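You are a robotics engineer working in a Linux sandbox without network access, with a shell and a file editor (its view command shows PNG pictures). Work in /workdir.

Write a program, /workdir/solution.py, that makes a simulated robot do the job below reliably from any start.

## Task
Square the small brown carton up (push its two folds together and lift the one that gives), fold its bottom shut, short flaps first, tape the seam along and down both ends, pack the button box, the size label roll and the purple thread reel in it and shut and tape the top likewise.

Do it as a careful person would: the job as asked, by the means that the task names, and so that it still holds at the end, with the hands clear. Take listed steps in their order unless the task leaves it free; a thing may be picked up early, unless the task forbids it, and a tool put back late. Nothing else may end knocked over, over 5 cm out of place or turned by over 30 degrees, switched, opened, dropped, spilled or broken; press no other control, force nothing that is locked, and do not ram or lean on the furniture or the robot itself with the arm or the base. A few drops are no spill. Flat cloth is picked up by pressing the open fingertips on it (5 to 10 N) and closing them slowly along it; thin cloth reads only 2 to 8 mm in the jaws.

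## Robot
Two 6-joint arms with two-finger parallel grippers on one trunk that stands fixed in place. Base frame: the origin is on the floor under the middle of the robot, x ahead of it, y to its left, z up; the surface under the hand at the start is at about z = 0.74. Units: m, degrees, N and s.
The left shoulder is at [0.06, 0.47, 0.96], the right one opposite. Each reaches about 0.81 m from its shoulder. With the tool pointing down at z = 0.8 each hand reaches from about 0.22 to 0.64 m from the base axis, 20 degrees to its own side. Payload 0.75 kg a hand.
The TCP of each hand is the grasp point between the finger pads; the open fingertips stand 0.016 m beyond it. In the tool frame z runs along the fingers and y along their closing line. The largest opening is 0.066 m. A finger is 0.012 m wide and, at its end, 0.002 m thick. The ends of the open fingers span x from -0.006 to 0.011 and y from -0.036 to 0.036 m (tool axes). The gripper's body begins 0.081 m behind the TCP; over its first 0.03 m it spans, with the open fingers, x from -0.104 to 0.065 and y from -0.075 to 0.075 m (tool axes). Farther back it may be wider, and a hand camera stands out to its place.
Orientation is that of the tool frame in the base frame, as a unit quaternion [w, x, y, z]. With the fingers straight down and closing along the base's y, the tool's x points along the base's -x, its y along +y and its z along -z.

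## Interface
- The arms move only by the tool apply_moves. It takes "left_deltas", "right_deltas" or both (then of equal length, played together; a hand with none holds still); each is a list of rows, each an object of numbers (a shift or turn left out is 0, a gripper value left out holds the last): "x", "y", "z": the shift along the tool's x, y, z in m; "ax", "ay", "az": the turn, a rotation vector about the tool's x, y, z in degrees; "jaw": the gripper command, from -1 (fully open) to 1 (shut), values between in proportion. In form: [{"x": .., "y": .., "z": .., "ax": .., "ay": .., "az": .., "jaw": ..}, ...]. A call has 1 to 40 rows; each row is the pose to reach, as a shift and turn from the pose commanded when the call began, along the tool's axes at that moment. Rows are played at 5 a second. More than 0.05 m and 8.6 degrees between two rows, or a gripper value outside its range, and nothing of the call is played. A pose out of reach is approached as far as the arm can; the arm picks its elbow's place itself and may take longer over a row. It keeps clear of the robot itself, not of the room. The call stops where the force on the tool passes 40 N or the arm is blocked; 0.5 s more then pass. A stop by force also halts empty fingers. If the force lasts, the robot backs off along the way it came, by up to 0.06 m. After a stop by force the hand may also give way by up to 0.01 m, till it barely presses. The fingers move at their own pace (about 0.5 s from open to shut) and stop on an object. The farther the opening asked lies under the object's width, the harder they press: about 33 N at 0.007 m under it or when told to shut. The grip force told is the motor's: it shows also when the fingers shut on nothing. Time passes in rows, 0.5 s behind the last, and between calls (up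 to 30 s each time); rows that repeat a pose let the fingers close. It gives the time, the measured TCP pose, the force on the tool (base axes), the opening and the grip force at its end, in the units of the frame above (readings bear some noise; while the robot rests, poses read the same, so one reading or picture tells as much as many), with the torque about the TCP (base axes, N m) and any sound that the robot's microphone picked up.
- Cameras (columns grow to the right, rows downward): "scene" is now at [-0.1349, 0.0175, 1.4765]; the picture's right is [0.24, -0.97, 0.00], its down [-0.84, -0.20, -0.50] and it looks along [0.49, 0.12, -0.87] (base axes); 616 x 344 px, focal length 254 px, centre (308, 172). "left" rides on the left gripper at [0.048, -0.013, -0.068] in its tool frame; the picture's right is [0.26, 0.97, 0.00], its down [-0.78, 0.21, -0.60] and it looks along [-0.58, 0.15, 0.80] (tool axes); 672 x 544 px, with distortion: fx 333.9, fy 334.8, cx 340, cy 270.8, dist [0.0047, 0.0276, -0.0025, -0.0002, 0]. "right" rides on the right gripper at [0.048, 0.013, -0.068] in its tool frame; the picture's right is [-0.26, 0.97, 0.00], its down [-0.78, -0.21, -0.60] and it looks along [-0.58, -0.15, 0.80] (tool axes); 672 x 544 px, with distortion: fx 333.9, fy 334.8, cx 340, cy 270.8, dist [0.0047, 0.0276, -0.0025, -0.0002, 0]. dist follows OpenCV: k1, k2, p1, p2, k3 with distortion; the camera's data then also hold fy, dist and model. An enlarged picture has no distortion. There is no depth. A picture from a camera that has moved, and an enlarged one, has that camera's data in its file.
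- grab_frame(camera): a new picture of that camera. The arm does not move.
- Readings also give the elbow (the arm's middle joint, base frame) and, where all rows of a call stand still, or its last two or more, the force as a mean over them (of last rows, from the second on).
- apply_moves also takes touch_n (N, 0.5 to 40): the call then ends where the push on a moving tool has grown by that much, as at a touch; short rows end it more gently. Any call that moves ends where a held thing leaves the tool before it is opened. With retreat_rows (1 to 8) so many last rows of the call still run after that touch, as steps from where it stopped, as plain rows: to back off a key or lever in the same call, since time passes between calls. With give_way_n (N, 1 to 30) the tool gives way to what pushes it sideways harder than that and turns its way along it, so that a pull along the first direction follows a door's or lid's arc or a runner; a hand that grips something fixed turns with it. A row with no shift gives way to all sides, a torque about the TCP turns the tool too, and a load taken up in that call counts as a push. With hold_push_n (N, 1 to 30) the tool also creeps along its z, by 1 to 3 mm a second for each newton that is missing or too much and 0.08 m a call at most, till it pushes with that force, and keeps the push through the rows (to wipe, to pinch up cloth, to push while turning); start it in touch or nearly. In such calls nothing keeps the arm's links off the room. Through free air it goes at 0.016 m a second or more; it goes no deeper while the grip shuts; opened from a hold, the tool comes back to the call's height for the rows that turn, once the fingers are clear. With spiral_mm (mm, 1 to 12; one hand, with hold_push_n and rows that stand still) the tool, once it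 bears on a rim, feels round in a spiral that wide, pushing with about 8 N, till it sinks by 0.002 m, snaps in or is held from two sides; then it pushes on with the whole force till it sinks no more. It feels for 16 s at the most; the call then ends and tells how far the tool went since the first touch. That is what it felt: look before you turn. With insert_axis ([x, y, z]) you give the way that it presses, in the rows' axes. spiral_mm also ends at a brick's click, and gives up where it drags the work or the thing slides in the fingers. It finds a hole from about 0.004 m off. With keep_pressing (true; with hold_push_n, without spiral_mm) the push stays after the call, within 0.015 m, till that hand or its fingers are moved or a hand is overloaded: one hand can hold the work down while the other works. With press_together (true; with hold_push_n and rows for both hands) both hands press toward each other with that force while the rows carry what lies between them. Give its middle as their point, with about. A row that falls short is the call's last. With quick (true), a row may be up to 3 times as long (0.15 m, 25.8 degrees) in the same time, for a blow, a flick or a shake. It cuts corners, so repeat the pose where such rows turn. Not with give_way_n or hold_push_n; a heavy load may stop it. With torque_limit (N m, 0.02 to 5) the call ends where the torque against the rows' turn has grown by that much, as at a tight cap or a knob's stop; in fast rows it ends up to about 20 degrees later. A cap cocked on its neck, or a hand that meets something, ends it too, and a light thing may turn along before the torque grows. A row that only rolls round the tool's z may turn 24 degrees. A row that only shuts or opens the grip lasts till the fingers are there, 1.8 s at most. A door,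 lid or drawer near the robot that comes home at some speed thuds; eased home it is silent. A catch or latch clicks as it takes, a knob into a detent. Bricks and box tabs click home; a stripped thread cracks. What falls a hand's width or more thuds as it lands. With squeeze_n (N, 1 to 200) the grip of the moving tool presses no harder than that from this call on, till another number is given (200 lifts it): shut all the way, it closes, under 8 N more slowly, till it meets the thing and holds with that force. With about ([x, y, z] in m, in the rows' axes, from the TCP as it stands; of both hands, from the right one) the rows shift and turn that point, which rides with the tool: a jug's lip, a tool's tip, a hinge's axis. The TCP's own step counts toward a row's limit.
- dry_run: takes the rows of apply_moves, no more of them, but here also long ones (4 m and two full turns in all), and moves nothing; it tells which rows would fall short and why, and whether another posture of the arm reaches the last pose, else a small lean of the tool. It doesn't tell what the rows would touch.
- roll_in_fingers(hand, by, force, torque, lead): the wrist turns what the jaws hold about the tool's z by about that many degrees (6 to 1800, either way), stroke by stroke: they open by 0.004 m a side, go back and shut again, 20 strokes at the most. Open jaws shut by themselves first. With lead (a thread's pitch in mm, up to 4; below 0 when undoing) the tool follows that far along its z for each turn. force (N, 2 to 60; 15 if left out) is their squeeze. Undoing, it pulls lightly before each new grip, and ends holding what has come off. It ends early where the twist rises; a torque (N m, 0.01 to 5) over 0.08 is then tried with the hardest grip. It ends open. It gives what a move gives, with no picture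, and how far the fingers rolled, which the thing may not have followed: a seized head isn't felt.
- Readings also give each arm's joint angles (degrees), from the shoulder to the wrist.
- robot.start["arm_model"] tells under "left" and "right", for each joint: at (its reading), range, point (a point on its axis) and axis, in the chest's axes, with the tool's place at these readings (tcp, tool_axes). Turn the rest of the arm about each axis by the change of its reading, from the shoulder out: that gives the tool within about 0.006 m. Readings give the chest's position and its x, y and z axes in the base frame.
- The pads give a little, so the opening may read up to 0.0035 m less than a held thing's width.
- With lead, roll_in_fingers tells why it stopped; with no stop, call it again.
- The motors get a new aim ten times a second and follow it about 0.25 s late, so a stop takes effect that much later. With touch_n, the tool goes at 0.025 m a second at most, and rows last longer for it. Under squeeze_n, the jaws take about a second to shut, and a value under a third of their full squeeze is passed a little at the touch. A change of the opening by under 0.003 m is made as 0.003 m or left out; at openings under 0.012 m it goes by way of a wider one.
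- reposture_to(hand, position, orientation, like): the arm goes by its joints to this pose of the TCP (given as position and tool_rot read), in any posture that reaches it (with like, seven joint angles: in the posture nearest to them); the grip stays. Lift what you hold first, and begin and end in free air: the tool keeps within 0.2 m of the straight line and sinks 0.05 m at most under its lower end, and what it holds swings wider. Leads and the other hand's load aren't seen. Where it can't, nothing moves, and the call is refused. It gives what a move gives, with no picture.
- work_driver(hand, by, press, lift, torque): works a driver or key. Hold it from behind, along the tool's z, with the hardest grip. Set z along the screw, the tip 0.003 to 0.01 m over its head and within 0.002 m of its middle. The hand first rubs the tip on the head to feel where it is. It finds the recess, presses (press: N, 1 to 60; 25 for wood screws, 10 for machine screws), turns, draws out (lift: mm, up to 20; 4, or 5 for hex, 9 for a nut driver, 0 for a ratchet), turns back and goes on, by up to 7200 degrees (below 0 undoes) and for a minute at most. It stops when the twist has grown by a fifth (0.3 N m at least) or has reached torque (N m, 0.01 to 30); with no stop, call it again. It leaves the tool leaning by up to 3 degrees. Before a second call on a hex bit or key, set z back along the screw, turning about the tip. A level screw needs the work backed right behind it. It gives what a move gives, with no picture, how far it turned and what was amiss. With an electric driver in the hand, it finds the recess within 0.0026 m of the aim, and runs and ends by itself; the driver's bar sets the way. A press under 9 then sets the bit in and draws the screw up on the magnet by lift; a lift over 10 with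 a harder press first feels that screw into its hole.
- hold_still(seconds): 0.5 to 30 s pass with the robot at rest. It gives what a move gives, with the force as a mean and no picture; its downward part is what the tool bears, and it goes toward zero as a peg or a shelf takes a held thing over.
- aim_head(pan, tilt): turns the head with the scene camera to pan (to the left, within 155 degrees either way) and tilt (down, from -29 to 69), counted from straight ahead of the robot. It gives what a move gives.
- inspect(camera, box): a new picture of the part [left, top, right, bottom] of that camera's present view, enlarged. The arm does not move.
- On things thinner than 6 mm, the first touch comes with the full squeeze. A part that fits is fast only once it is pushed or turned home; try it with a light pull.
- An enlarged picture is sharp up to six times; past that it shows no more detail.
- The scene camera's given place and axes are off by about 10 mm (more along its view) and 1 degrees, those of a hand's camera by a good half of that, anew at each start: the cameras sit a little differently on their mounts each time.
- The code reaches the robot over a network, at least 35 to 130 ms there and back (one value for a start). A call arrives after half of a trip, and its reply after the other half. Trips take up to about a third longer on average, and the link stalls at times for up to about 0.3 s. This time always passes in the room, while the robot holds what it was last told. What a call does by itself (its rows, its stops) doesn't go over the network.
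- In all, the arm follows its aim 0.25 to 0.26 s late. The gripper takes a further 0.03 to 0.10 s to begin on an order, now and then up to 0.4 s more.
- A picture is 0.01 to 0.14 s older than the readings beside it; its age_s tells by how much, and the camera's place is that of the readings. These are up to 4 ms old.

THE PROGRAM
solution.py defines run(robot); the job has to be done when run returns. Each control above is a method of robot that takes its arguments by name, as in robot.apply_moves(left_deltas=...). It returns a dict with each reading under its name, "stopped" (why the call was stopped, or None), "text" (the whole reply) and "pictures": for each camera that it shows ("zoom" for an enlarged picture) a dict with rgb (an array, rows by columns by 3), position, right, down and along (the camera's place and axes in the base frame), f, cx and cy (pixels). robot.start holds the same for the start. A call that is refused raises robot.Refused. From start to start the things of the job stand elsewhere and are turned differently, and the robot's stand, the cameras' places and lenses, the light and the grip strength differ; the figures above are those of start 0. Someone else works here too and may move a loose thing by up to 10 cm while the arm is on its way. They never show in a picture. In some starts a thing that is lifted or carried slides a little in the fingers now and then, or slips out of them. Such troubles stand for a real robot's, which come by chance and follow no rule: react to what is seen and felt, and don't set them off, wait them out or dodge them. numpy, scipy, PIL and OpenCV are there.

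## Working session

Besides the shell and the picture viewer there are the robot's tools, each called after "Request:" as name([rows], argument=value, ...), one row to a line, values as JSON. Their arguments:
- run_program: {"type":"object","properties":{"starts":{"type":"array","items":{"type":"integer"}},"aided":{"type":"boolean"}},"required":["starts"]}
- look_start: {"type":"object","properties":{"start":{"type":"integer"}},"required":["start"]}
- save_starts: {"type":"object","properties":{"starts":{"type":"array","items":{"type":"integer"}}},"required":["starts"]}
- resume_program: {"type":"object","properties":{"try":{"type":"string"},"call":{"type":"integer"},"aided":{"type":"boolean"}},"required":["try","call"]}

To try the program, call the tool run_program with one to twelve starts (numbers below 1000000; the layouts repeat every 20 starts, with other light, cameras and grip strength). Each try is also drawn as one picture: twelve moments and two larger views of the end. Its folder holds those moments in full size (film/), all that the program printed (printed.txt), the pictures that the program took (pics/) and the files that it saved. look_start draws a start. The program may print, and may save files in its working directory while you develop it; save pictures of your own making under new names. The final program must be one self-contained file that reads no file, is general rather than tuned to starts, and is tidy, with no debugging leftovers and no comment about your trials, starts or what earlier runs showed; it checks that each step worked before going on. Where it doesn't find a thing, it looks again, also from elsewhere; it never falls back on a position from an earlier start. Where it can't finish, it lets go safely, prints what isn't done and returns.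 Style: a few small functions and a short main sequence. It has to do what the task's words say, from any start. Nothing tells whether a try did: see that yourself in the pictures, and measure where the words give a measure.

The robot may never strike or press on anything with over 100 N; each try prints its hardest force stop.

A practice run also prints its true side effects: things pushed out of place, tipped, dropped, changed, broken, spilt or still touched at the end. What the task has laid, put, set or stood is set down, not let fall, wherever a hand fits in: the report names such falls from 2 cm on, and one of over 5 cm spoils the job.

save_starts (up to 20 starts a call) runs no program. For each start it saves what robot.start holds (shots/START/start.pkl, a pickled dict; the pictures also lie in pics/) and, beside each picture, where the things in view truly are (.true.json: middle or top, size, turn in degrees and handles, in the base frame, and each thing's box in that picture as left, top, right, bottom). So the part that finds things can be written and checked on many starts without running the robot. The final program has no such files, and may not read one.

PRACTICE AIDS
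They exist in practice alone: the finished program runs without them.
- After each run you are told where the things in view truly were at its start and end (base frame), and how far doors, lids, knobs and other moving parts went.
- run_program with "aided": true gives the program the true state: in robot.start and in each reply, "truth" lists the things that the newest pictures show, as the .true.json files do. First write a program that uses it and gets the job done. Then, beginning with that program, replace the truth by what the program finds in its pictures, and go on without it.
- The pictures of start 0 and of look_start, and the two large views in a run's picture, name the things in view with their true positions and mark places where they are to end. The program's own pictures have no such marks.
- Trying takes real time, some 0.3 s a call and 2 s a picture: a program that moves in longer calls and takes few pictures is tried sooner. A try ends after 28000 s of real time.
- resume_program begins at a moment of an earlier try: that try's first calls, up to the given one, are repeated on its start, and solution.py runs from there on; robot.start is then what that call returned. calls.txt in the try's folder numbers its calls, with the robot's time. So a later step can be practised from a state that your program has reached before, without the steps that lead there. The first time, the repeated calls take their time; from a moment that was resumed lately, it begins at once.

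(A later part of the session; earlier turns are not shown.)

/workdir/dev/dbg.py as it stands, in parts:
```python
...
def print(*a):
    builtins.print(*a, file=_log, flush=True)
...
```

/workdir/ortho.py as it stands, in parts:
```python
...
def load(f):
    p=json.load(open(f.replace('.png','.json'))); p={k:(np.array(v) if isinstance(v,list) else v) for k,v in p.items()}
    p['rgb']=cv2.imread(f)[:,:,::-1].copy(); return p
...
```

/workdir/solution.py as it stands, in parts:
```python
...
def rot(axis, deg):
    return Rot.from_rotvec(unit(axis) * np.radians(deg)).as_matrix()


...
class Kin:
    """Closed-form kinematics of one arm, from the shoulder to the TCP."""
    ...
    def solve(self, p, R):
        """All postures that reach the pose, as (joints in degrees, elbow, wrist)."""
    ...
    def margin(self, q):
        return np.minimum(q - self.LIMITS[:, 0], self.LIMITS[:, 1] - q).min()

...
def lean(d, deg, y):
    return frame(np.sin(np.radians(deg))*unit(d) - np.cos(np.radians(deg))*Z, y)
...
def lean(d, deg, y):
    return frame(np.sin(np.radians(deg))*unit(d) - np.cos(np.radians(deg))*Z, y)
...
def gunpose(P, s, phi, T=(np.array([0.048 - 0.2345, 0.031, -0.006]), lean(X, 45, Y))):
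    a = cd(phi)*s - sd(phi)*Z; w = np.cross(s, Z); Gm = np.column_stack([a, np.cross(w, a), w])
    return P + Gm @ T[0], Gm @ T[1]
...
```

View /tmp/m.png

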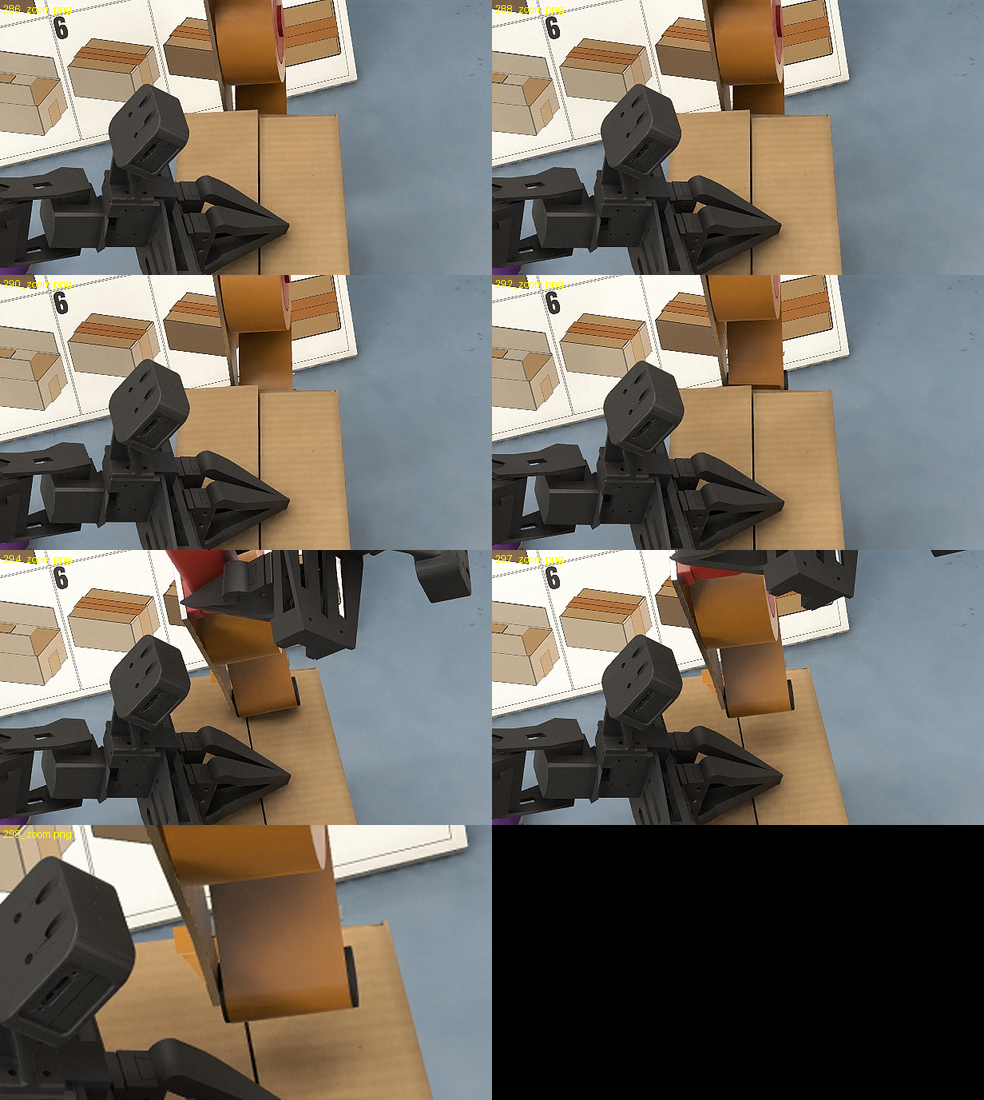

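```bash
cd /workdir; ls runs/039*/film; python3 - <<'EOF'
from PIL import Image
import glob
fs=sorted(glob.glob('/workdir/runs/039*/film/*.png')); 
for f in fs[-3:]: print(f, Image.open(f).size)
print(Image.open(glob.glob('/workdir/runs/039*/film.png')[0]).size)
EOF
```

```text
00_448s.png
01_448s.png
02_473s.png
03_473s.png
04_473s.png
05_473s.png
06_484s.png
07_484s.png
08_484s.png
09_484s.png
10_508s.png
11_508s.png
/workdir/runs/039_start6/film/09_484s.png (640, 400)
/workdir/runs/039_start6/film/10_508s.png (640, 400)
/workdir/runs/039_start6/film/11_508s.png (640, 400)
(1280, 1000)
```

View /workdir/runs/039_start6/film.png

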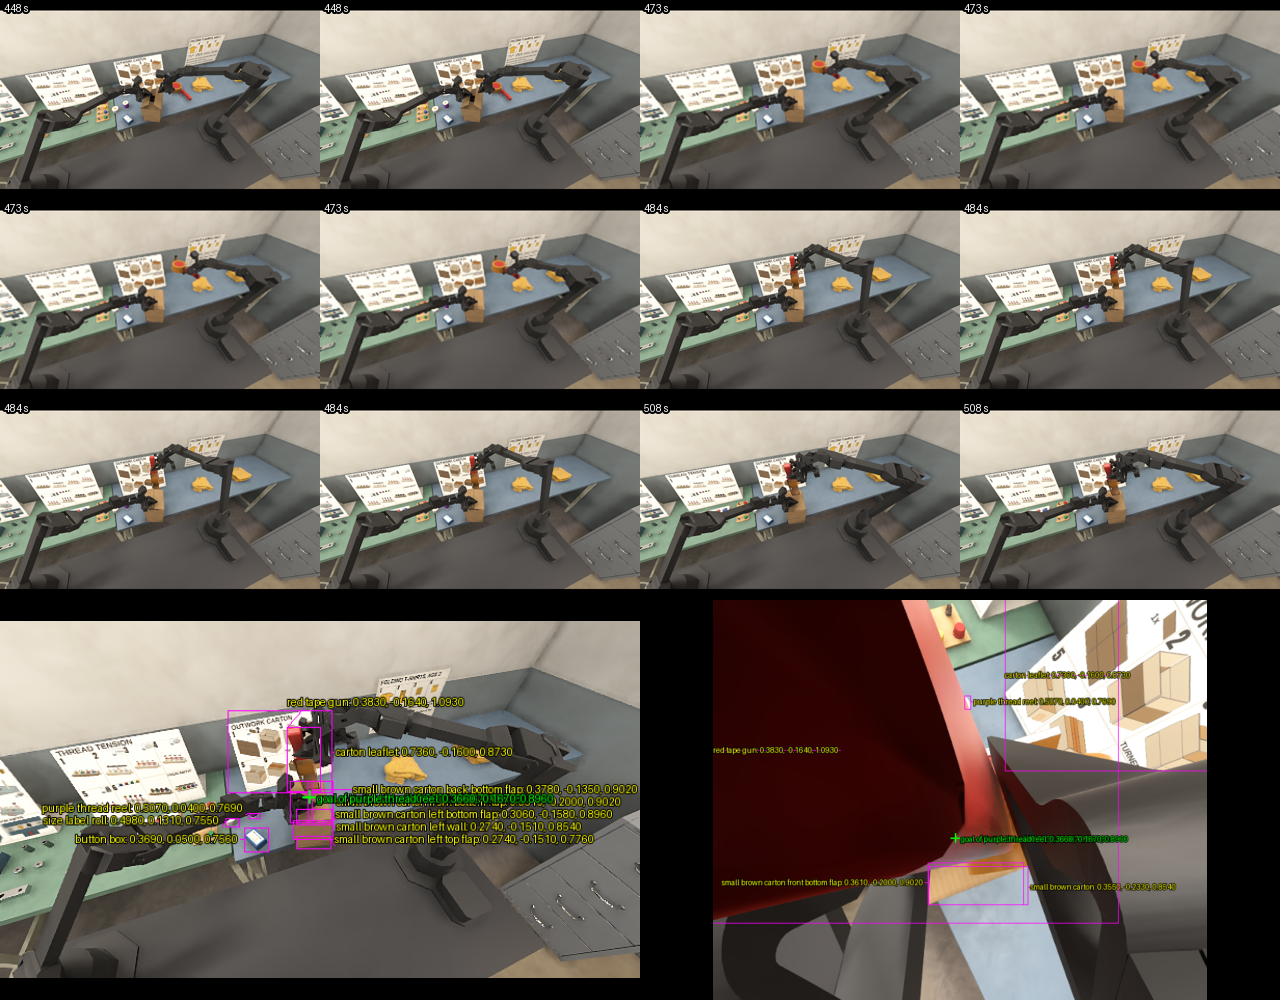

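```bash
cd /workdir; python3 -c "
import pickle; s=pickle.load(open('shots/6/start.pkl','rb')); m=s['arm_model']['right']
print(str(m)[:900])"
cat > /tmp/k.py <<'EOF'
import runpy,os
os.chdir('/tmp'); S=runpy.run_path('/workdir/solution.py'); globals().update({k:v for k,v in S.items() if k!='print'})
K=Kin(-1); K.LIMITS=K.LIMITS.copy()
pts=[(.125,-.05,92),(.11,-.05,92),(.11,0,92),(.1,.015,85),(.05,.015,75),(0,.015,65),(-.05,.015,55),(-.11,.015,48),(-.11,-.05,48),(-.11,-.06,70)]
for flip,lam in ((0,45),(1,40),(1,20),(1,0),(0,0)):
  T=(np.array([0.048 - 0.2345, 0.031, -0.006]), lean(X, lam, Y)@rot(Z,180*flip))
  print('flip',flip,'lean',lam)
  for c in ([.35,-.17,.904],[.45,-.17,.904],[.35,-.17,.838],[.45,-.17,.838],[.45,-.06,.904]):
    row=[]
    for yaw in range(-90,61,10):
      u=rot(Z,yaw)@X
      qs=[K.solve(*gunpose(np.array(c)+s*u+z*Z,u,ph,T)) for s,z,ph in pts]
      if not all(qs): row.append('   . '); continue
      best=max(min(K.margin(q) for q in np.degrees(np.unwrap(np.radians([x[b][0] for x in qs]),axis=0))) for b in (0,1))
      row.append('%3d%s'%(best,'/%d'%min(9,min(abs(x[0][0][4]) for x in qs)//10)))
    print('  ',c,' '.join(row))
print(list(range(-90,61,10)))
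EOF
python3 /tmp/k.py
```

```text
{'at': [51.32, 13.66, 0.0, 83.57, 0.1, 83.95, 50.93], 'range': [[-175.0, 175.0], [-104.0, 70.0], [0.0, 0.0], [2.0, 178.0], [-175.0, 175.0], [-105.0, 126.0], [-175.0, 175.0]], 'point': [[0.06, -0.47, -0.048], [0.06, -0.47, 0.0], [0.06, -0.47, 0.0], [0.1404, -0.3695, 0.2775], [0.2644, -0.2146, 0.2523], [0.3264, -0.1372, 0.2397], [0.3249, -0.1388, 0.135]], 'axis': [[0.0, 0.0, 1.0], [-0.7807, 0.625, 0.0], [0.0, 0.0, 0.0], [-0.7807, 0.625, 0.0], [0.62, 0.7745, -0.1257], [-0.7805, 0.6251, 0.0017], [-0.0141, -0.0149, -0.9998]], 'slides': [False, False, False, False, False, False, False], 'tcp': [0.3237, -0.1402, 0.04], 'tool_axes': [[-0.9999, -0.0057, 0.0134], [-0.0059, 0.9999, -0.0148], [-0.0133, -0.0149, -0.9998]]}
flip 0 lean 45
   [0.35, -0.17, 0.904]    .     .    1/2 -63/2 -61/3 -58/3 -59/3 -58/3 -53/2 -43/2  -8/2  21/2    .     .     .     . 
   [0.45, -0.17, 0.904]    .     .     .  -53/3 -50/3 -52/3 -52/2 -50/2 -43/2    .     .     .     .     .     .     . 
   [0.35, -0.17, 0.838]    .     .    3/1 -64/1 -68/2 -70/2 -73/2 -75/2 -77/0 -76/1 -117/1  10/1  12/5    .     .     . 
   [0.45, -0.17, 0.838]    .     .  -64/1 -64/2 -61/2 -65/2 -69/1 -75/0 -83/1 -254/0    .     .     .     .     .     . 
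   [0.45, -0.06, 0.904]    .     .     .     .     .  -40/4 -43/3 -44/2    .     .     .     .     .     .     .     . 
flip 1 lean 40
   [0.35, -0.17, 0.904]    .     .   30/2  40/2  49/2  56/3  53/3  46/2  36/1  28/2  21/1  19/3    .     .     .     . 
   [0.45, -0.17, 0.904]    .     .   25/2  38/2  49/3  54/3  46/2  38/1  28/1    .     .     .     .     .     .     . 
   [0.35, -0.17, 0.838]    .   15/1  27/0  36/1  44/2  52/1  45/2  38/1  30/0 -105/0 -110/1   9/3   8/6    .     .     . 
   [0.45, -0.17, 0.838]    .     .   22/0  33/1  43/2  50/2  43/1  36/0 -100/0  15/0    .     .     .     .     .     . 
   [0.45, -0.06, 0.904]    .     .     .     .   25/2  39/3  39/2  29/1    .     .     .     .     .     .     .     . 
flip 1 lean 20
   [0.35, -0.17, 0.904]  19/4  29/2  27/0  32/0  45/1  46/0  39/0  33/1  24/0  17/0  14/3  15/7   5/8    .     .     . 
   [0.45, -0.17, 0.904]    .   24/1  35/0  45/0  53/0  53/0  46/1  36/1  29/1  20/3    .     .     .     .     .     . 
   [0.35, -0.17, 0.838]  14/4  23/3  27/1  32/1  39/1  40/1  33/1  27/2  19/2  11/2   7/3  10/7  10/8   0/8    .     . 
   [0.45, -0.17, 0.838]   5/3  19/2  29/1  38/1  45/1  48/1  42/1  32/2  25/2  18/4    .     .     .     .     .     . 
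   [0.45, -0.06, 0.904]    .     .     .   23/0  35/0  45/0  42/0  34/0  23/1    .     .     .     .     .     .     . 
flip 1 lean 0
   [0.35, -0.17, 0.904]  22/6  22/4  25/3  30/3  36/3  37/3  30/3  25/3  17/3  13/4  14/7  11/9  -2/9 -12/9    .     . 
   [0.45, -0.17, 0.904]  21/5  30/3  38/3  45/3  50/3  45/3  39/3  32/4  28/5  19/6   2/8    .     .     .     .     . 
   [0.35, -0.17, 0.838]  18/7  18/6  21/5  27/4  32/4  32/4  28/5  23/5  16/5  11/6  12/7  12/9   2/9  -5/9    .     . 
   [0.45, -0.17, 0.838]  14/5  23/5  30/4  37/4  42/4  40/4  36/5  29/5  22/6  14/7   0/8    .     .     .     .     . 
   [0.45, -0.06, 0.904]    .     .   18/3  29/2  37/2  44/2  39/3  31/3  22/4   7/5    .     .     .     .     .     . 
flip 0 lean 0
   [0.35, -0.17, 0.904]  22/6  22/4   3/3 -76/3 -68/3 -58/3 -44/3 -24/3   4/3  13/4  14/7  19/9  17/9   5/9    .     . 
   [0.45, -0.17, 0.904]  21/5  14/3 -76/3 -66/3 -53/3 -36/3 -13/3  10/4  28/5  19/6   2/8    .     .     .     .     . 
   [0.35, -0.17, 0.838]  18/7  18/6   1/5 -71/4 -62/4 -51/4 -37/5 -19/5   3/5  11/6  12/7  18/9  12/9   2/9    .     . 
   [0.45, -0.17, 0.838]  14/5  11/5 -71/4 -60/4 -46/4 -30/4 -11/5   8/5  22/6  14/7   0/8    .     .     .     .     . 
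   [0.45, -0.06, 0.904]    .     .   17/3 -79/2 -66/2 -48/2 -26/3  -1/3  20/4   7/5    .     .     .     .     .     . 
[-90, -80, -70, -60, -50, -40, -30, -20, -10, 0, 10, 20, 30, 40, 50, 60]
```

```bash
cd /workdir && ls && ls dev
```

```text
dev
fake.py
lg.sh
mk.sh
mont.py
ortho.py
pics
runs
shots
solution.py
start0
zs.sh
base.py
dbg.py
e1.py
e10.py
e11.py
e12.py
e13.py
e14.py
e15.py
e16.py
e17.py
e18.py
e19.py
e2.py
e20.py
e21.py
e22.py
e23.py
e24.py
e25.py
e3.py
e4.py
e5.py
e6.py
e7.py
e8.py
e9.py
kin.py
```

```bash
cd /workdir && cat dev/base.py dev/kin.py dev/dbg.py && cat mk.sh lg.sh zs.sh
```

```text
import numpy as np
import cv2
from scipy.spatial.transform import Rotation as Rot, Slerp

X, Y, Z = np.eye(3)
TABLE = 0.74


def unit(v):
    v = np.asarray(v, float)
    return v / np.linalg.norm(v)


def rot(axis, deg):
    return Rot.from_rotvec(unit(axis) * np.radians(deg)).as_matrix()


def frame(z, y):
    """Tool axes with the fingers along z and the closing line as near to y as can be."""
    z = unit(z)
    y = unit(np.asarray(y, float) - z * (z @ y))
    return np.column_stack([np.cross(y, z), y, z])


def quat_of(R):
    x, y, z, w = Rot.from_matrix(R).as_quat()
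    return [float(w), float(x), float(y), float(z)]


def mat_of(q):
    return Rot.from_quat([q[1], q[2], q[3], q[0]]).as_matrix()


def turn_between(A, B):
    return np.degrees(Rot.from_matrix(A.T @ B).as_rotvec())


DOWN = frame(-Z, Y)


class Arm:
    def __init__(self, rig, name):
        self.rig, self.name = rig, name
        self.p, self.R = self.pos.copy(), self.axes.copy()
        self.jaw = -1.0

    pos = property(lambda s: np.array(s.rig.last[s.name + '_position']))
    axes = property(lambda s: mat_of(s.rig.last[s.name + '_tool_rot']))
    force = property(lambda s: np.array(s.rig.last[s.name + '_ft_force']))
    width = property(lambda s: s.rig.last[s.name + '_width'])
    joints = property(lambda s: np.array(s.rig.last[s.name + '_joint angles']))


class Rig:
    def __init__(self, robot):
        self.robot, self.last = robot, robot.start
        self.L, self.R = Arm(self, 'left'), Arm(self, 'right')
        self.n = 0

    def call(self, name, **kw):
        r = getattr(self.robot, name)(**kw)
        self.n += 1
        if 'left_position' in r:
            self.last = r
        return r

    def jump(self, arm, p, R, like=None):
        kw = {} if like is None else {'like': [float(a) for a in like]}
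        r = self.call('reposture_to', hand=arm.name, position=[float(a) for a in p], orientation=quat_of(R), **kw)
        arm.p, arm.R = np.array(p, float), R
        return r

    def play(self, paths, step=0.03, turn=7.0, **kw):
        """paths: {arm: [(p, R, jaw), ...]}, of equal lengths; None keeps a value."""
        arms = list(paths)
        cur = {a: (a.p, a.R, a.jaw) for a in arms}
        rows = {a: [] for a in arms}
        for k in range(len(paths[arms[0]])):
            nxt = {}
            for a in arms:
                w = tuple(paths[a][k]) + (None,) * (3 - len(paths[a][k]))
                nxt[a] = tuple(c if v is None else v for v, c in zip(w, cur[a]))
            n = max(1, *[int(np.ceil(max(np.linalg.norm(nxt[a][0] - cur[a][0]) / step,
                                         np.linalg.norm(turn_between(cur[a][1], nxt[a][1])) / turn) - 1e-6)) for a in arms])
            for a in arms:
                (p0, R0, j0), (p1, R1, j1) = cur[a], nxt[a]
                v = np.radians(turn_between(R0, R1))
                for t in np.arange(1, n + 1) / n:
                    rows[a].append((p0 + (np.asarray(p1) - p0) * t, R0 @ Rot.from_rotvec(v * t).as_matrix(), j1))
            cur = {a: rows[a][-1] for a in arms}
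        total = len(rows[arms[0]])
        i = 0
        while i < total:
            n = 1
            while n < 40 and i + n < total and all(np.linalg.norm(turn_between(a.R, rows[a][i + n][1])) < 170 for a in arms):
                n += 1
            args = {}
            for a in arms:
                args[a.name + '_deltas'] = [dict(zip(('x', 'y', 'z', 'ax', 'ay', 'az', 'jaw'), map(float, (*(a.R.T @ (p - a.p)), *turn_between(a.R, R), j))))
                                            for p, R, j in rows[a][i:i + n]]
            r = self.call('apply_moves', **args, **kw)
            for a in arms:
                a.p, a.R, a.jaw = rows[a][i + n - 1]
            if r['stopped'] or 'out of reach' in r['text']:
                if 'as was asked' not in r['text']: print('STOP', (r['stopped'] or 'short')[:90])
                for a in arms:
                    a.p, a.R = a.pos, a.axes
                return r
            i += n
        return r

    def move(self, arm, p=None, R=None, jaw=None, **kw):
        return self.play({arm: [(p, R, jaw)]}, **kw)

    def look(self, cam):
        return self.call('grab_frame', camera=cam)['pictures'][cam]

    def zoom(self, cam, box):
        return self.call('inspect', camera=cam, box=[float(b) for b in box])['pictures']['zoom']


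def project(pic, P):
    d = np.asarray(P, float) - pic['position']
    z = d @ pic['along']
    return np.stack([pic['cx'] + pic['f'] * (d @ pic['right']) / z, pic['cy'] + pic.get('fy', pic['f']) * (d @ pic['down']) / z], -1)


class Kin:
    """Closed-form kinematics of one arm, from the shoulder to the TCP."""
    UPPER, FORE, HAND, KINK = 0.30594, 0.3, 0.19975, np.radians(11.25)
    LIMITS = np.array([[-175, 175], [-104, 70], [2, 178], [-175, 175], [-105, 126], [-175, 175]], float)

    def __init__(self, side):
        self.side = side
        self.shoulder = np.array([0.06, 0.47 * side, 0.96])

    def solve(self, p, R):
        """All postures that reach the pose, as (joints in degrees, elbow, wrist)."""
        w = np.asarray(p) - self.HAND * R[:, 2]
        d = w - self.shoulder
        rho, dist = np.hypot(d[0], d[1]), np.linalg.norm(d)
        if dist > self.UPPER + self.FORE - 1e-4 or dist < 0.05:
            return []
        yaw = np.arctan2(d[1], d[0])
        aim = np.arctan2(rho, d[2])
        a1 = aim - np.arccos((self.UPPER ** 2 + dist ** 2 - self.FORE ** 2) / (2 * self.UPPER * dist))
        a2 = aim + np.arccos((self.FORE ** 2 + dist ** 2 - self.UPPER ** 2) / (2 * self.FORE * dist))
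        out_dir = np.array([np.cos(yaw), np.sin(yaw), 0])
        elbow = self.shoulder + self.UPPER * (np.sin(a1) * out_dir + np.cos(a1) * Z)
        fore = np.sin(a2) * out_dir + np.cos(a2) * Z
        side = np.cross(Z, out_dir)
        M = np.column_stack([np.cross(side, fore), side, fore]).T @ R @ np.diag([1., 1, 1])
        found = []
        for s in (1, -1):
            pitch = s * np.arccos(np.clip(M[2, 2], -1, 1))
            roll = np.arctan2(s * M[1, 2], s * M[0, 2])
            spin = np.arctan2(s * M[2, 1], -s * M[2, 0])
            q = np.degrees([-self.side * yaw, a1 - self.KINK, a2 - a1 + self.KINK, -self.side * roll, pitch, -self.side * spin])
            found.append((q, elbow, w))
        return found

    def margin(self, q):
        return np.minimum(q - self.LIMITS[:, 0], self.LIMITS[:, 1] - q).min()

    def pose(self, q):
        """TCP position and tool axes at the joint angles q."""
        q = np.radians(q)
        yaw, a1, a2 = -self.side * q[0], q[1] + self.KINK, q[1] + q[2]
        out_dir = np.array([np.cos(yaw), np.sin(yaw), 0])
        fore, side = np.sin(a2) * out_dir + np.cos(a2) * Z, np.cross(Z, out_dir)
        R = np.column_stack([np.cross(side, fore), side, fore]) @ Rot.from_euler('ZYZ', [-self.side * q[3], q[4], -self.side * q[5]]).as_matrix()
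        return self.shoulder + self.UPPER * (np.sin(a1) * out_dir + np.cos(a1) * Z) + self.FORE * fore + self.HAND * R[:, 2], R

# ---- debugging helpers
_T = {}
def truth(r, fresh=False):
    t = {t['name'].replace('small brown carton', 'c').strip(): t for t in (r.get('truth') or [])}
    _T.update(t)
    return t if fresh else _T

def extra(r):
    skip = ('clock', 'left_', 'right_', 'chest', 'head', 'left joints', 'right joints')
    return ' | '.join(l for l in r['text'].split('\n') if not l.startswith(skip) and not l.startswith('stop'))

def show(g, tag='', r=None, arms='lr', q=False):
    r = r or g.last
    f = lambda v, k=1: ' '.join('%d' % round(x*k) for x in v)
    s = '#%d %s' % (g.n, tag)
    for a in (g.L, g.R):
        if a.name[0] in arms:
            s += ' |%s %s e %s F %s w%d' % (a.name[0].upper(), f(a.pos, 1000), f(a.pos - a.p, 1000), f(a.force), a.width*1000)
            er = a.R @ turn_between(a.R, a.axes)
            if np.linalg.norm(er) > 2.5: s += ' r ' + f(er)
            if q: s += ' q ' + f(a.joints[[0,1,3,4,5,6]])
    e = extra(r)
    if e: s += '\n    ' + e
    print(s)

def carton(r, quiet=False):
    t = truth(r, True)
    c = t.get('c')
    s = ''
    if c: s = 'carton %s yaw %s tilt %s z %s;' % (c['centre'], c['yaw'], c['tilt'], c['foot_top_z'])
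    s += ' '.join('%s=%s' % (''.join(w[0] if w not in ('back','bottom') else w[:2] for w in k.split()[1:]), v['now']) for k, v in sorted(t.items()) if 'now' in v and k.startswith('c ') and abs(v['now']) > 0.5)
    print('    ', s)
    return t

def snap(g, P, half=0.2, cam='scene'):
    """zoomed scene picture about point P"""
    if not hasattr(g, 'view') or g.view[0] != tuple(g.last['head pan, tilt']):
        g.view = (tuple(g.last['head pan, tilt']), g.look('scene'))
    pic = g.view[1]
    u, v = project(pic, P)
    w = pic['f'] * half / ((np.asarray(P) - pic['position']) @ pic['along'])
    r = g.call('inspect', camera='scene', box=[int(max(0,u - w)), int(max(0,v - w * .56)), int(min(616,u + w)), int(min(344,v + w * .56))])
    carton(r)
    return r
np.set_printoptions(suppress=True, linewidth=200)
import builtins
_log = open('log.txt', 'w')
def print(*a):
    builtins.print(*a, file=_log, flush=True)
def cam_at(C, along, right, side=-1):
    Rc = np.column_stack([[0.26*side, 0.97, 0.0], [-0.78, 0.21*side, -0.60], [-0.58, 0.15*side, 0.80]])
    u,_,vt = np.linalg.svd(Rc); Rc = u@vt
    a = unit(along); r_ = unit(np.array(right) - a * (a @ right))
    R = np.column_stack([r_, np.cross(a, r_), a]) @ Rc.T
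    return np.array(C) - R @ [0.048, -0.013*side, -0.068], R

def lean(d, deg, y):
    return frame(np.sin(np.radians(deg))*unit(d) - np.cos(np.radians(deg))*Z, y)
def tcp(tip, R): return np.asarray(tip) - 0.016*R[:, 2]

def lean(d, deg, y):
    return frame(np.sin(np.radians(deg))*unit(d) - np.cos(np.radians(deg))*Z, y)
def tcp(tip, R): return np.asarray(tip) - 0.016*R[:, 2]
def settle(g, a, goal, n=2, **kw):
    g.move(a, goal, **kw)
    for k in range(n): g.move(a, a.p + goal - a.pos)
def cpose(g):
    t = truth(g.last)['c']; c = np.array(t['centre']); u = rot(Z, t['yaw']) @ X
    c[2] = 0.74
    return c, u, np.cross(Z, u)
def go(g, arm, p, R, branch=None):
    K = Kin(1 if arm.name == 'left' else -1)
    sols = [s[0] for s in K.solve(p, R)]
    if not sols: print('NO IK', p); return g.jump(arm, p, R)
    q = max(sols, key=K.margin) if branch is None else sols[0 if branch > 0 else 1]
    return g.jump(arm, p, R, like=[q[0], q[1], 0, q[2], q[3], q[4], q[5]])
def gunlog(g):
    t = truth(g.last, True)
    for k, v in t.items():
        if 'tape' in k: print('     ', k, v.get('centre'), v.get('yaw'), v.get('tilt'), v.get('foot_top_z'), v.get('handles'))
def jgo(g, arm, p, R, branch=None):
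    K = Kin(1 if arm.name == 'left' else -1)
    sols = [s[0] for s in K.solve(p, R)]
    q = max(sols, key=K.margin) if branch is None else sols[0 if branch > 0 else 1]
    q0 = arm.joints[[0, 1, 3, 4, 5, 6]]
    n = int(np.abs(q - q0).max() / 5) + 1
    return g.play({arm: [K.pose(q0 + (q - q0) * t) for t in np.arange(1, n + 1) / n]})
def kin(arm): return Kin(1 if arm.name == 'left' else -1)
def branch(arm, poses):
    K = kin(arm); best = []
    for b in (0, 1):
        qs = [K.solve(p, R) for p, R, *_ in poses]
        if not all(qs): print('NO IK', [i for i, q in enumerate(qs) if not q]); qs = [q for q in qs if q]
        qs = np.array([q[b][0] for q in qs]); un = np.degrees(np.unwrap(np.radians(qs), axis=0))
        best.append(min(K.margin(q) for q in un))
    print('branches', np.round(best))
    return 1 if best[0] >= best[1] else -1
def cd(a): return np.cos(np.radians(a))
def sd(a): return np.sin(np.radians(a))
import json
_st = open('state.txt', 'w')
_call = Rig.call
def _logged(self, name, **kw):
    _st.write(json.dumps([self.n] + [[a.p.tolist(), a.R.tolist(), a.jaw] for a in (self.L, self.R)]) + '\n'); _st.flush()
    return _call(self, name, **kw)
Rig.call = _logged
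def resumed(robot):
    g = Rig(robot); g.n = RESUME[0]
    for a, s in zip((g.L, g.R), RESUME[1:]): a.p, a.R, a.jaw = np.array(s[0]), np.array(s[1]), s[2]
    return g
def flush(g): g.call('hold_still', seconds=0.5)
def tube(g):
    """centre, u, v of the standing tube from the truth"""
    t = truth(g.last); c = np.array(t['c']['centre']); b = np.array(t['c back wall']['centre'])
    u = rot(Z, t['c']['yaw']) @ X
    m = (c + b) / 2; v = np.cross(Z, u)
    return m, u, v * np.sign(v @ (b - c))
def place(g, goal, yaw, names='RBFL', zg=0.945):
    m, u, v = tube(g); ug = rot(Z, yaw) @ X; goal = np.array([*goal, m[2]])
    ang = np.degrees(np.arctan2(np.cross(u, ug)[2], u @ ug)); t = truth(g.last)
    best = None
    for name, wall in (('R', 'right'), ('B', 'back'), ('F', ''), ('L', 'left')):
        if name not in names: continue
        off = np.array(t[('c %s wall' % wall) if wall else 'c']['centre']) - m; off[2] = 0
        nrm = u if name in 'RL' else v
        for s in (1, -1):
            for ln in (-30, 0, 30):
                R0 = rot(nrm, ln) @ frame(-Z, s*nrm)
                path = [(m + (goal - m)*k + rot(Z, ang*k) @ off + (zg - m[2])*Z, rot(Z, ang*k) @ R0) for k in np.linspace(0, 1, 9)]
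                qs = [kin(g.R).solve(p + 0.03*Z, R) for p, R in path]
                if all(qs):
                    q = np.degrees(np.unwrap(np.radians([x[0][0] for x in qs]), axis=0))
                    sc = min(kin(g.R).margin(x) for x in q) - abs(ln)*0.3
                    if best is None or sc > best[0]: best = (sc, name, s, ln, path)
    print('place', best[:4], ang); path = best[4]
    p, R = path[0]
    jgo(g, g.R, p + 0.06*Z, R, 1); g.move(g.R, jaw=-1); settle(g, g.R, p, 1, step=0.01)
    g.play({g.R: [(None, None, j) for j in np.linspace(-0.8, 1, 8)]})
    off = g.R.p - p + 0.004*Z
    g.play({g.R: [(p + off, R) for p, R in path]}, turn=5)
    g.move(g.R, g.R.p - 0.004*Z); g.play({g.R: [(None, None, j) for j in np.linspace(0.7, -0.5, 6)]}); g.move(g.R, g.R.p + 0.08*Z)
    if 'cmd' in vars(g.robot):
        for x in g.robot.s['truth']:
            if 'carton' in x['name'] and 'centre' in x and 'leaf' not in x['name']:
                x['centre'] = list(goal + rot(Z, ang) @ (x['centre'] - m)); x['yaw'] = x.get('yaw', 0) + ang
import pickle
_rd = open('reads.pkl', 'wb')
def _logged2(self, name, **kw):
    pickle.dump((self.n, {k: v for k, v in self.last.items() if k not in ('pictures', 'arm_model')}, dict(_T)), _rd); _rd.flush()
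    return _logged(self, name, **kw)
Rig.call = _logged2
def short_flap(g, wall, top=0.044, shift=0.015):
    a = g.R; t = truth(g.last); m, u, v = tube(g)
    H = np.array(t['c %s wall' % wall]['centre']); H[2] = m[2] + top
    n = rot(Z, (t['c left wall']['now'] - 90) * np.sign(np.cross(u, v)[2])) @ u; n *= np.sign(n @ (m - H))
    k = np.cross(n, Z); k *= np.sign(k @ (H - kin(a).shoulder)); H = H + shift*k
    s = np.sign(np.cross(Z, k) @ n)
    d = lambda th: cd(th)*Z + sd(th)*n
    e = lambda th: sd(th)*Z - cd(th)*n
    def at(th, ph, w, load, r=0.043):
        T = H + r*d(th) + 0.0015*e(th) - load*Z
        return T + 0.016*d(ph) - w/2*e(ph), frame(-d(ph), -s*e(ph)), 1 if w < 0.004 else 1 - w/0.033
    p, R, _ = at(0, 0, 0.003, 0)
    jgo(g, a, p + 0.05*Z, R, 1); g.move(a, jaw=-0.3); settle(g, a, p, 1, step=0.01)
    g.play({a: [(None, None, j) for j in np.linspace(-0.2, 1, 6)]}); show(g, 'pinch', arms='r', q=True); carton(g.last)
    off = a.pos - p
    def go(seq, tag):
        g.play({a: [(at(*x)[0] + off, *at(*x)[1:]) for x in seq]}, step=0.01); show(g, tag, arms='r'); carton(g.last)
    go(np.linspace((0, 0, 0.003, 0.006), (58, 58, 0.003, 0.013), 10), 'bend')
    go(np.linspace((62, 58, 0.008, 0.013), (75, 52, 0.04, 0.011), 5), 'open'); snap(g, m + 0.04*Z, 0.25)
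    go(np.linspace((75, 52, 0.04, 0.011), (115, 0, 0.04, 0.008), 9), 'upright'); snap(g, m + 0.04*Z, 0.25)
    g.move(a, a.p + 0.07*Z, step=0.015); carton(g.last)
    C = H + off + 0.012*n + 0.016*Z
    g.move(a, C + 0.05*Z, jaw=-1); settle(g, a, C - 0.034*Z, 1, step=0.008); show(g, 'straddle', arms='r'); carton(g.last)
    g.play({a: [(None, None, 1 - w/0.033) for w in np.linspace(0.06, 0.032, 6)] + [(None,)]*5}); show(g, 'crease', arms='r'); snap(g, m + 0.04*Z, 0.25)
    g.play({a: [(None, None, 1 - w/0.033) for w in np.linspace(0.04, 0.066, 4)]})
    g.move(a, a.p + 0.13*Z, step=0.015); snap(g, m + 0.04*Z, 0.25)
def gunpose(P, s, phi, T=(np.array([0.048 - 0.2345, 0.031, -0.006]), lean(X, 45, Y))):
    a = cd(phi)*s - sd(phi)*Z; w = np.cross(s, Z); Gm = np.column_stack([a, np.cross(w, a), w])
    return P + Gm @ T[0], Gm @ T[1]
def roller(g, m, u, top):
    a = g.R; Gm = a.axes @ lean(X, 45, Y).T; P = a.pos - Gm @ [0.048 - 0.2345, 0.031, -0.006]
    loc = lambda P: np.round([(P - m) @ u * 1000, (P - m) @ np.cross(Z, u) * 1000, (P[2] - top)*1000]).astype(int)
    s = 'roller read %s' % loc(P); t = truth(g.last, True).get('red tape gun')
    if t and t.get('handles'):
        h = np.array(t['handles'][0]); e = unit(np.array(t['centre']) - h); w = unit(Gm[:, 2] - e*(e @ Gm[:, 2])); f = np.cross(w, e)
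        A = cd(10.9)*e - sd(10.9)*f; s += ' true %s pitch %.0f' % (loc(h + 0.2345*A - 0.031*np.cross(w, A)), np.degrees(np.arctan2(-A[2], A @ u)))
    print('    ', s, [k for k in truth(g.last, True) if 'tape' in k and 'gun' not in k])
#!/bin/bash
cd /workdir; cat dev/base.py dev/kin.py dev/dbg.py "$@" > solution.py
if [ -n "$RES" ]; then d=$(ls -d runs/${RES%%:*}*); echo "RESUME = $(grep "^\[${RES##*:}," $d/state.txt | tail -1)" >> solution.py; fi
#!/bin/bash
d=$(ls -d /workdir/runs/* | tail -1); echo $d; sed -E "s/ ?(batf|ftf|rtf|ltf|baw|rw)=[-0-9.]+//g; s/ z \[[^]]*\]//" $d/log.txt | uniq | cut -c1-${1:-220}; cat $d/printed.txt | tail -20
#!/bin/bash
# montage of the zoom pictures of the last run: cols scale first last [pattern]
d=$(ls -d /workdir/runs/* | tail -1); rm -f /tmp/m.png
python3 /workdir/mont.py $1 $2 $(ls $d/pics/*.png | grep -E "${5:-zoom}" | grep -v /000_ | sed -n "${3:-1},${4:-99}p")
```

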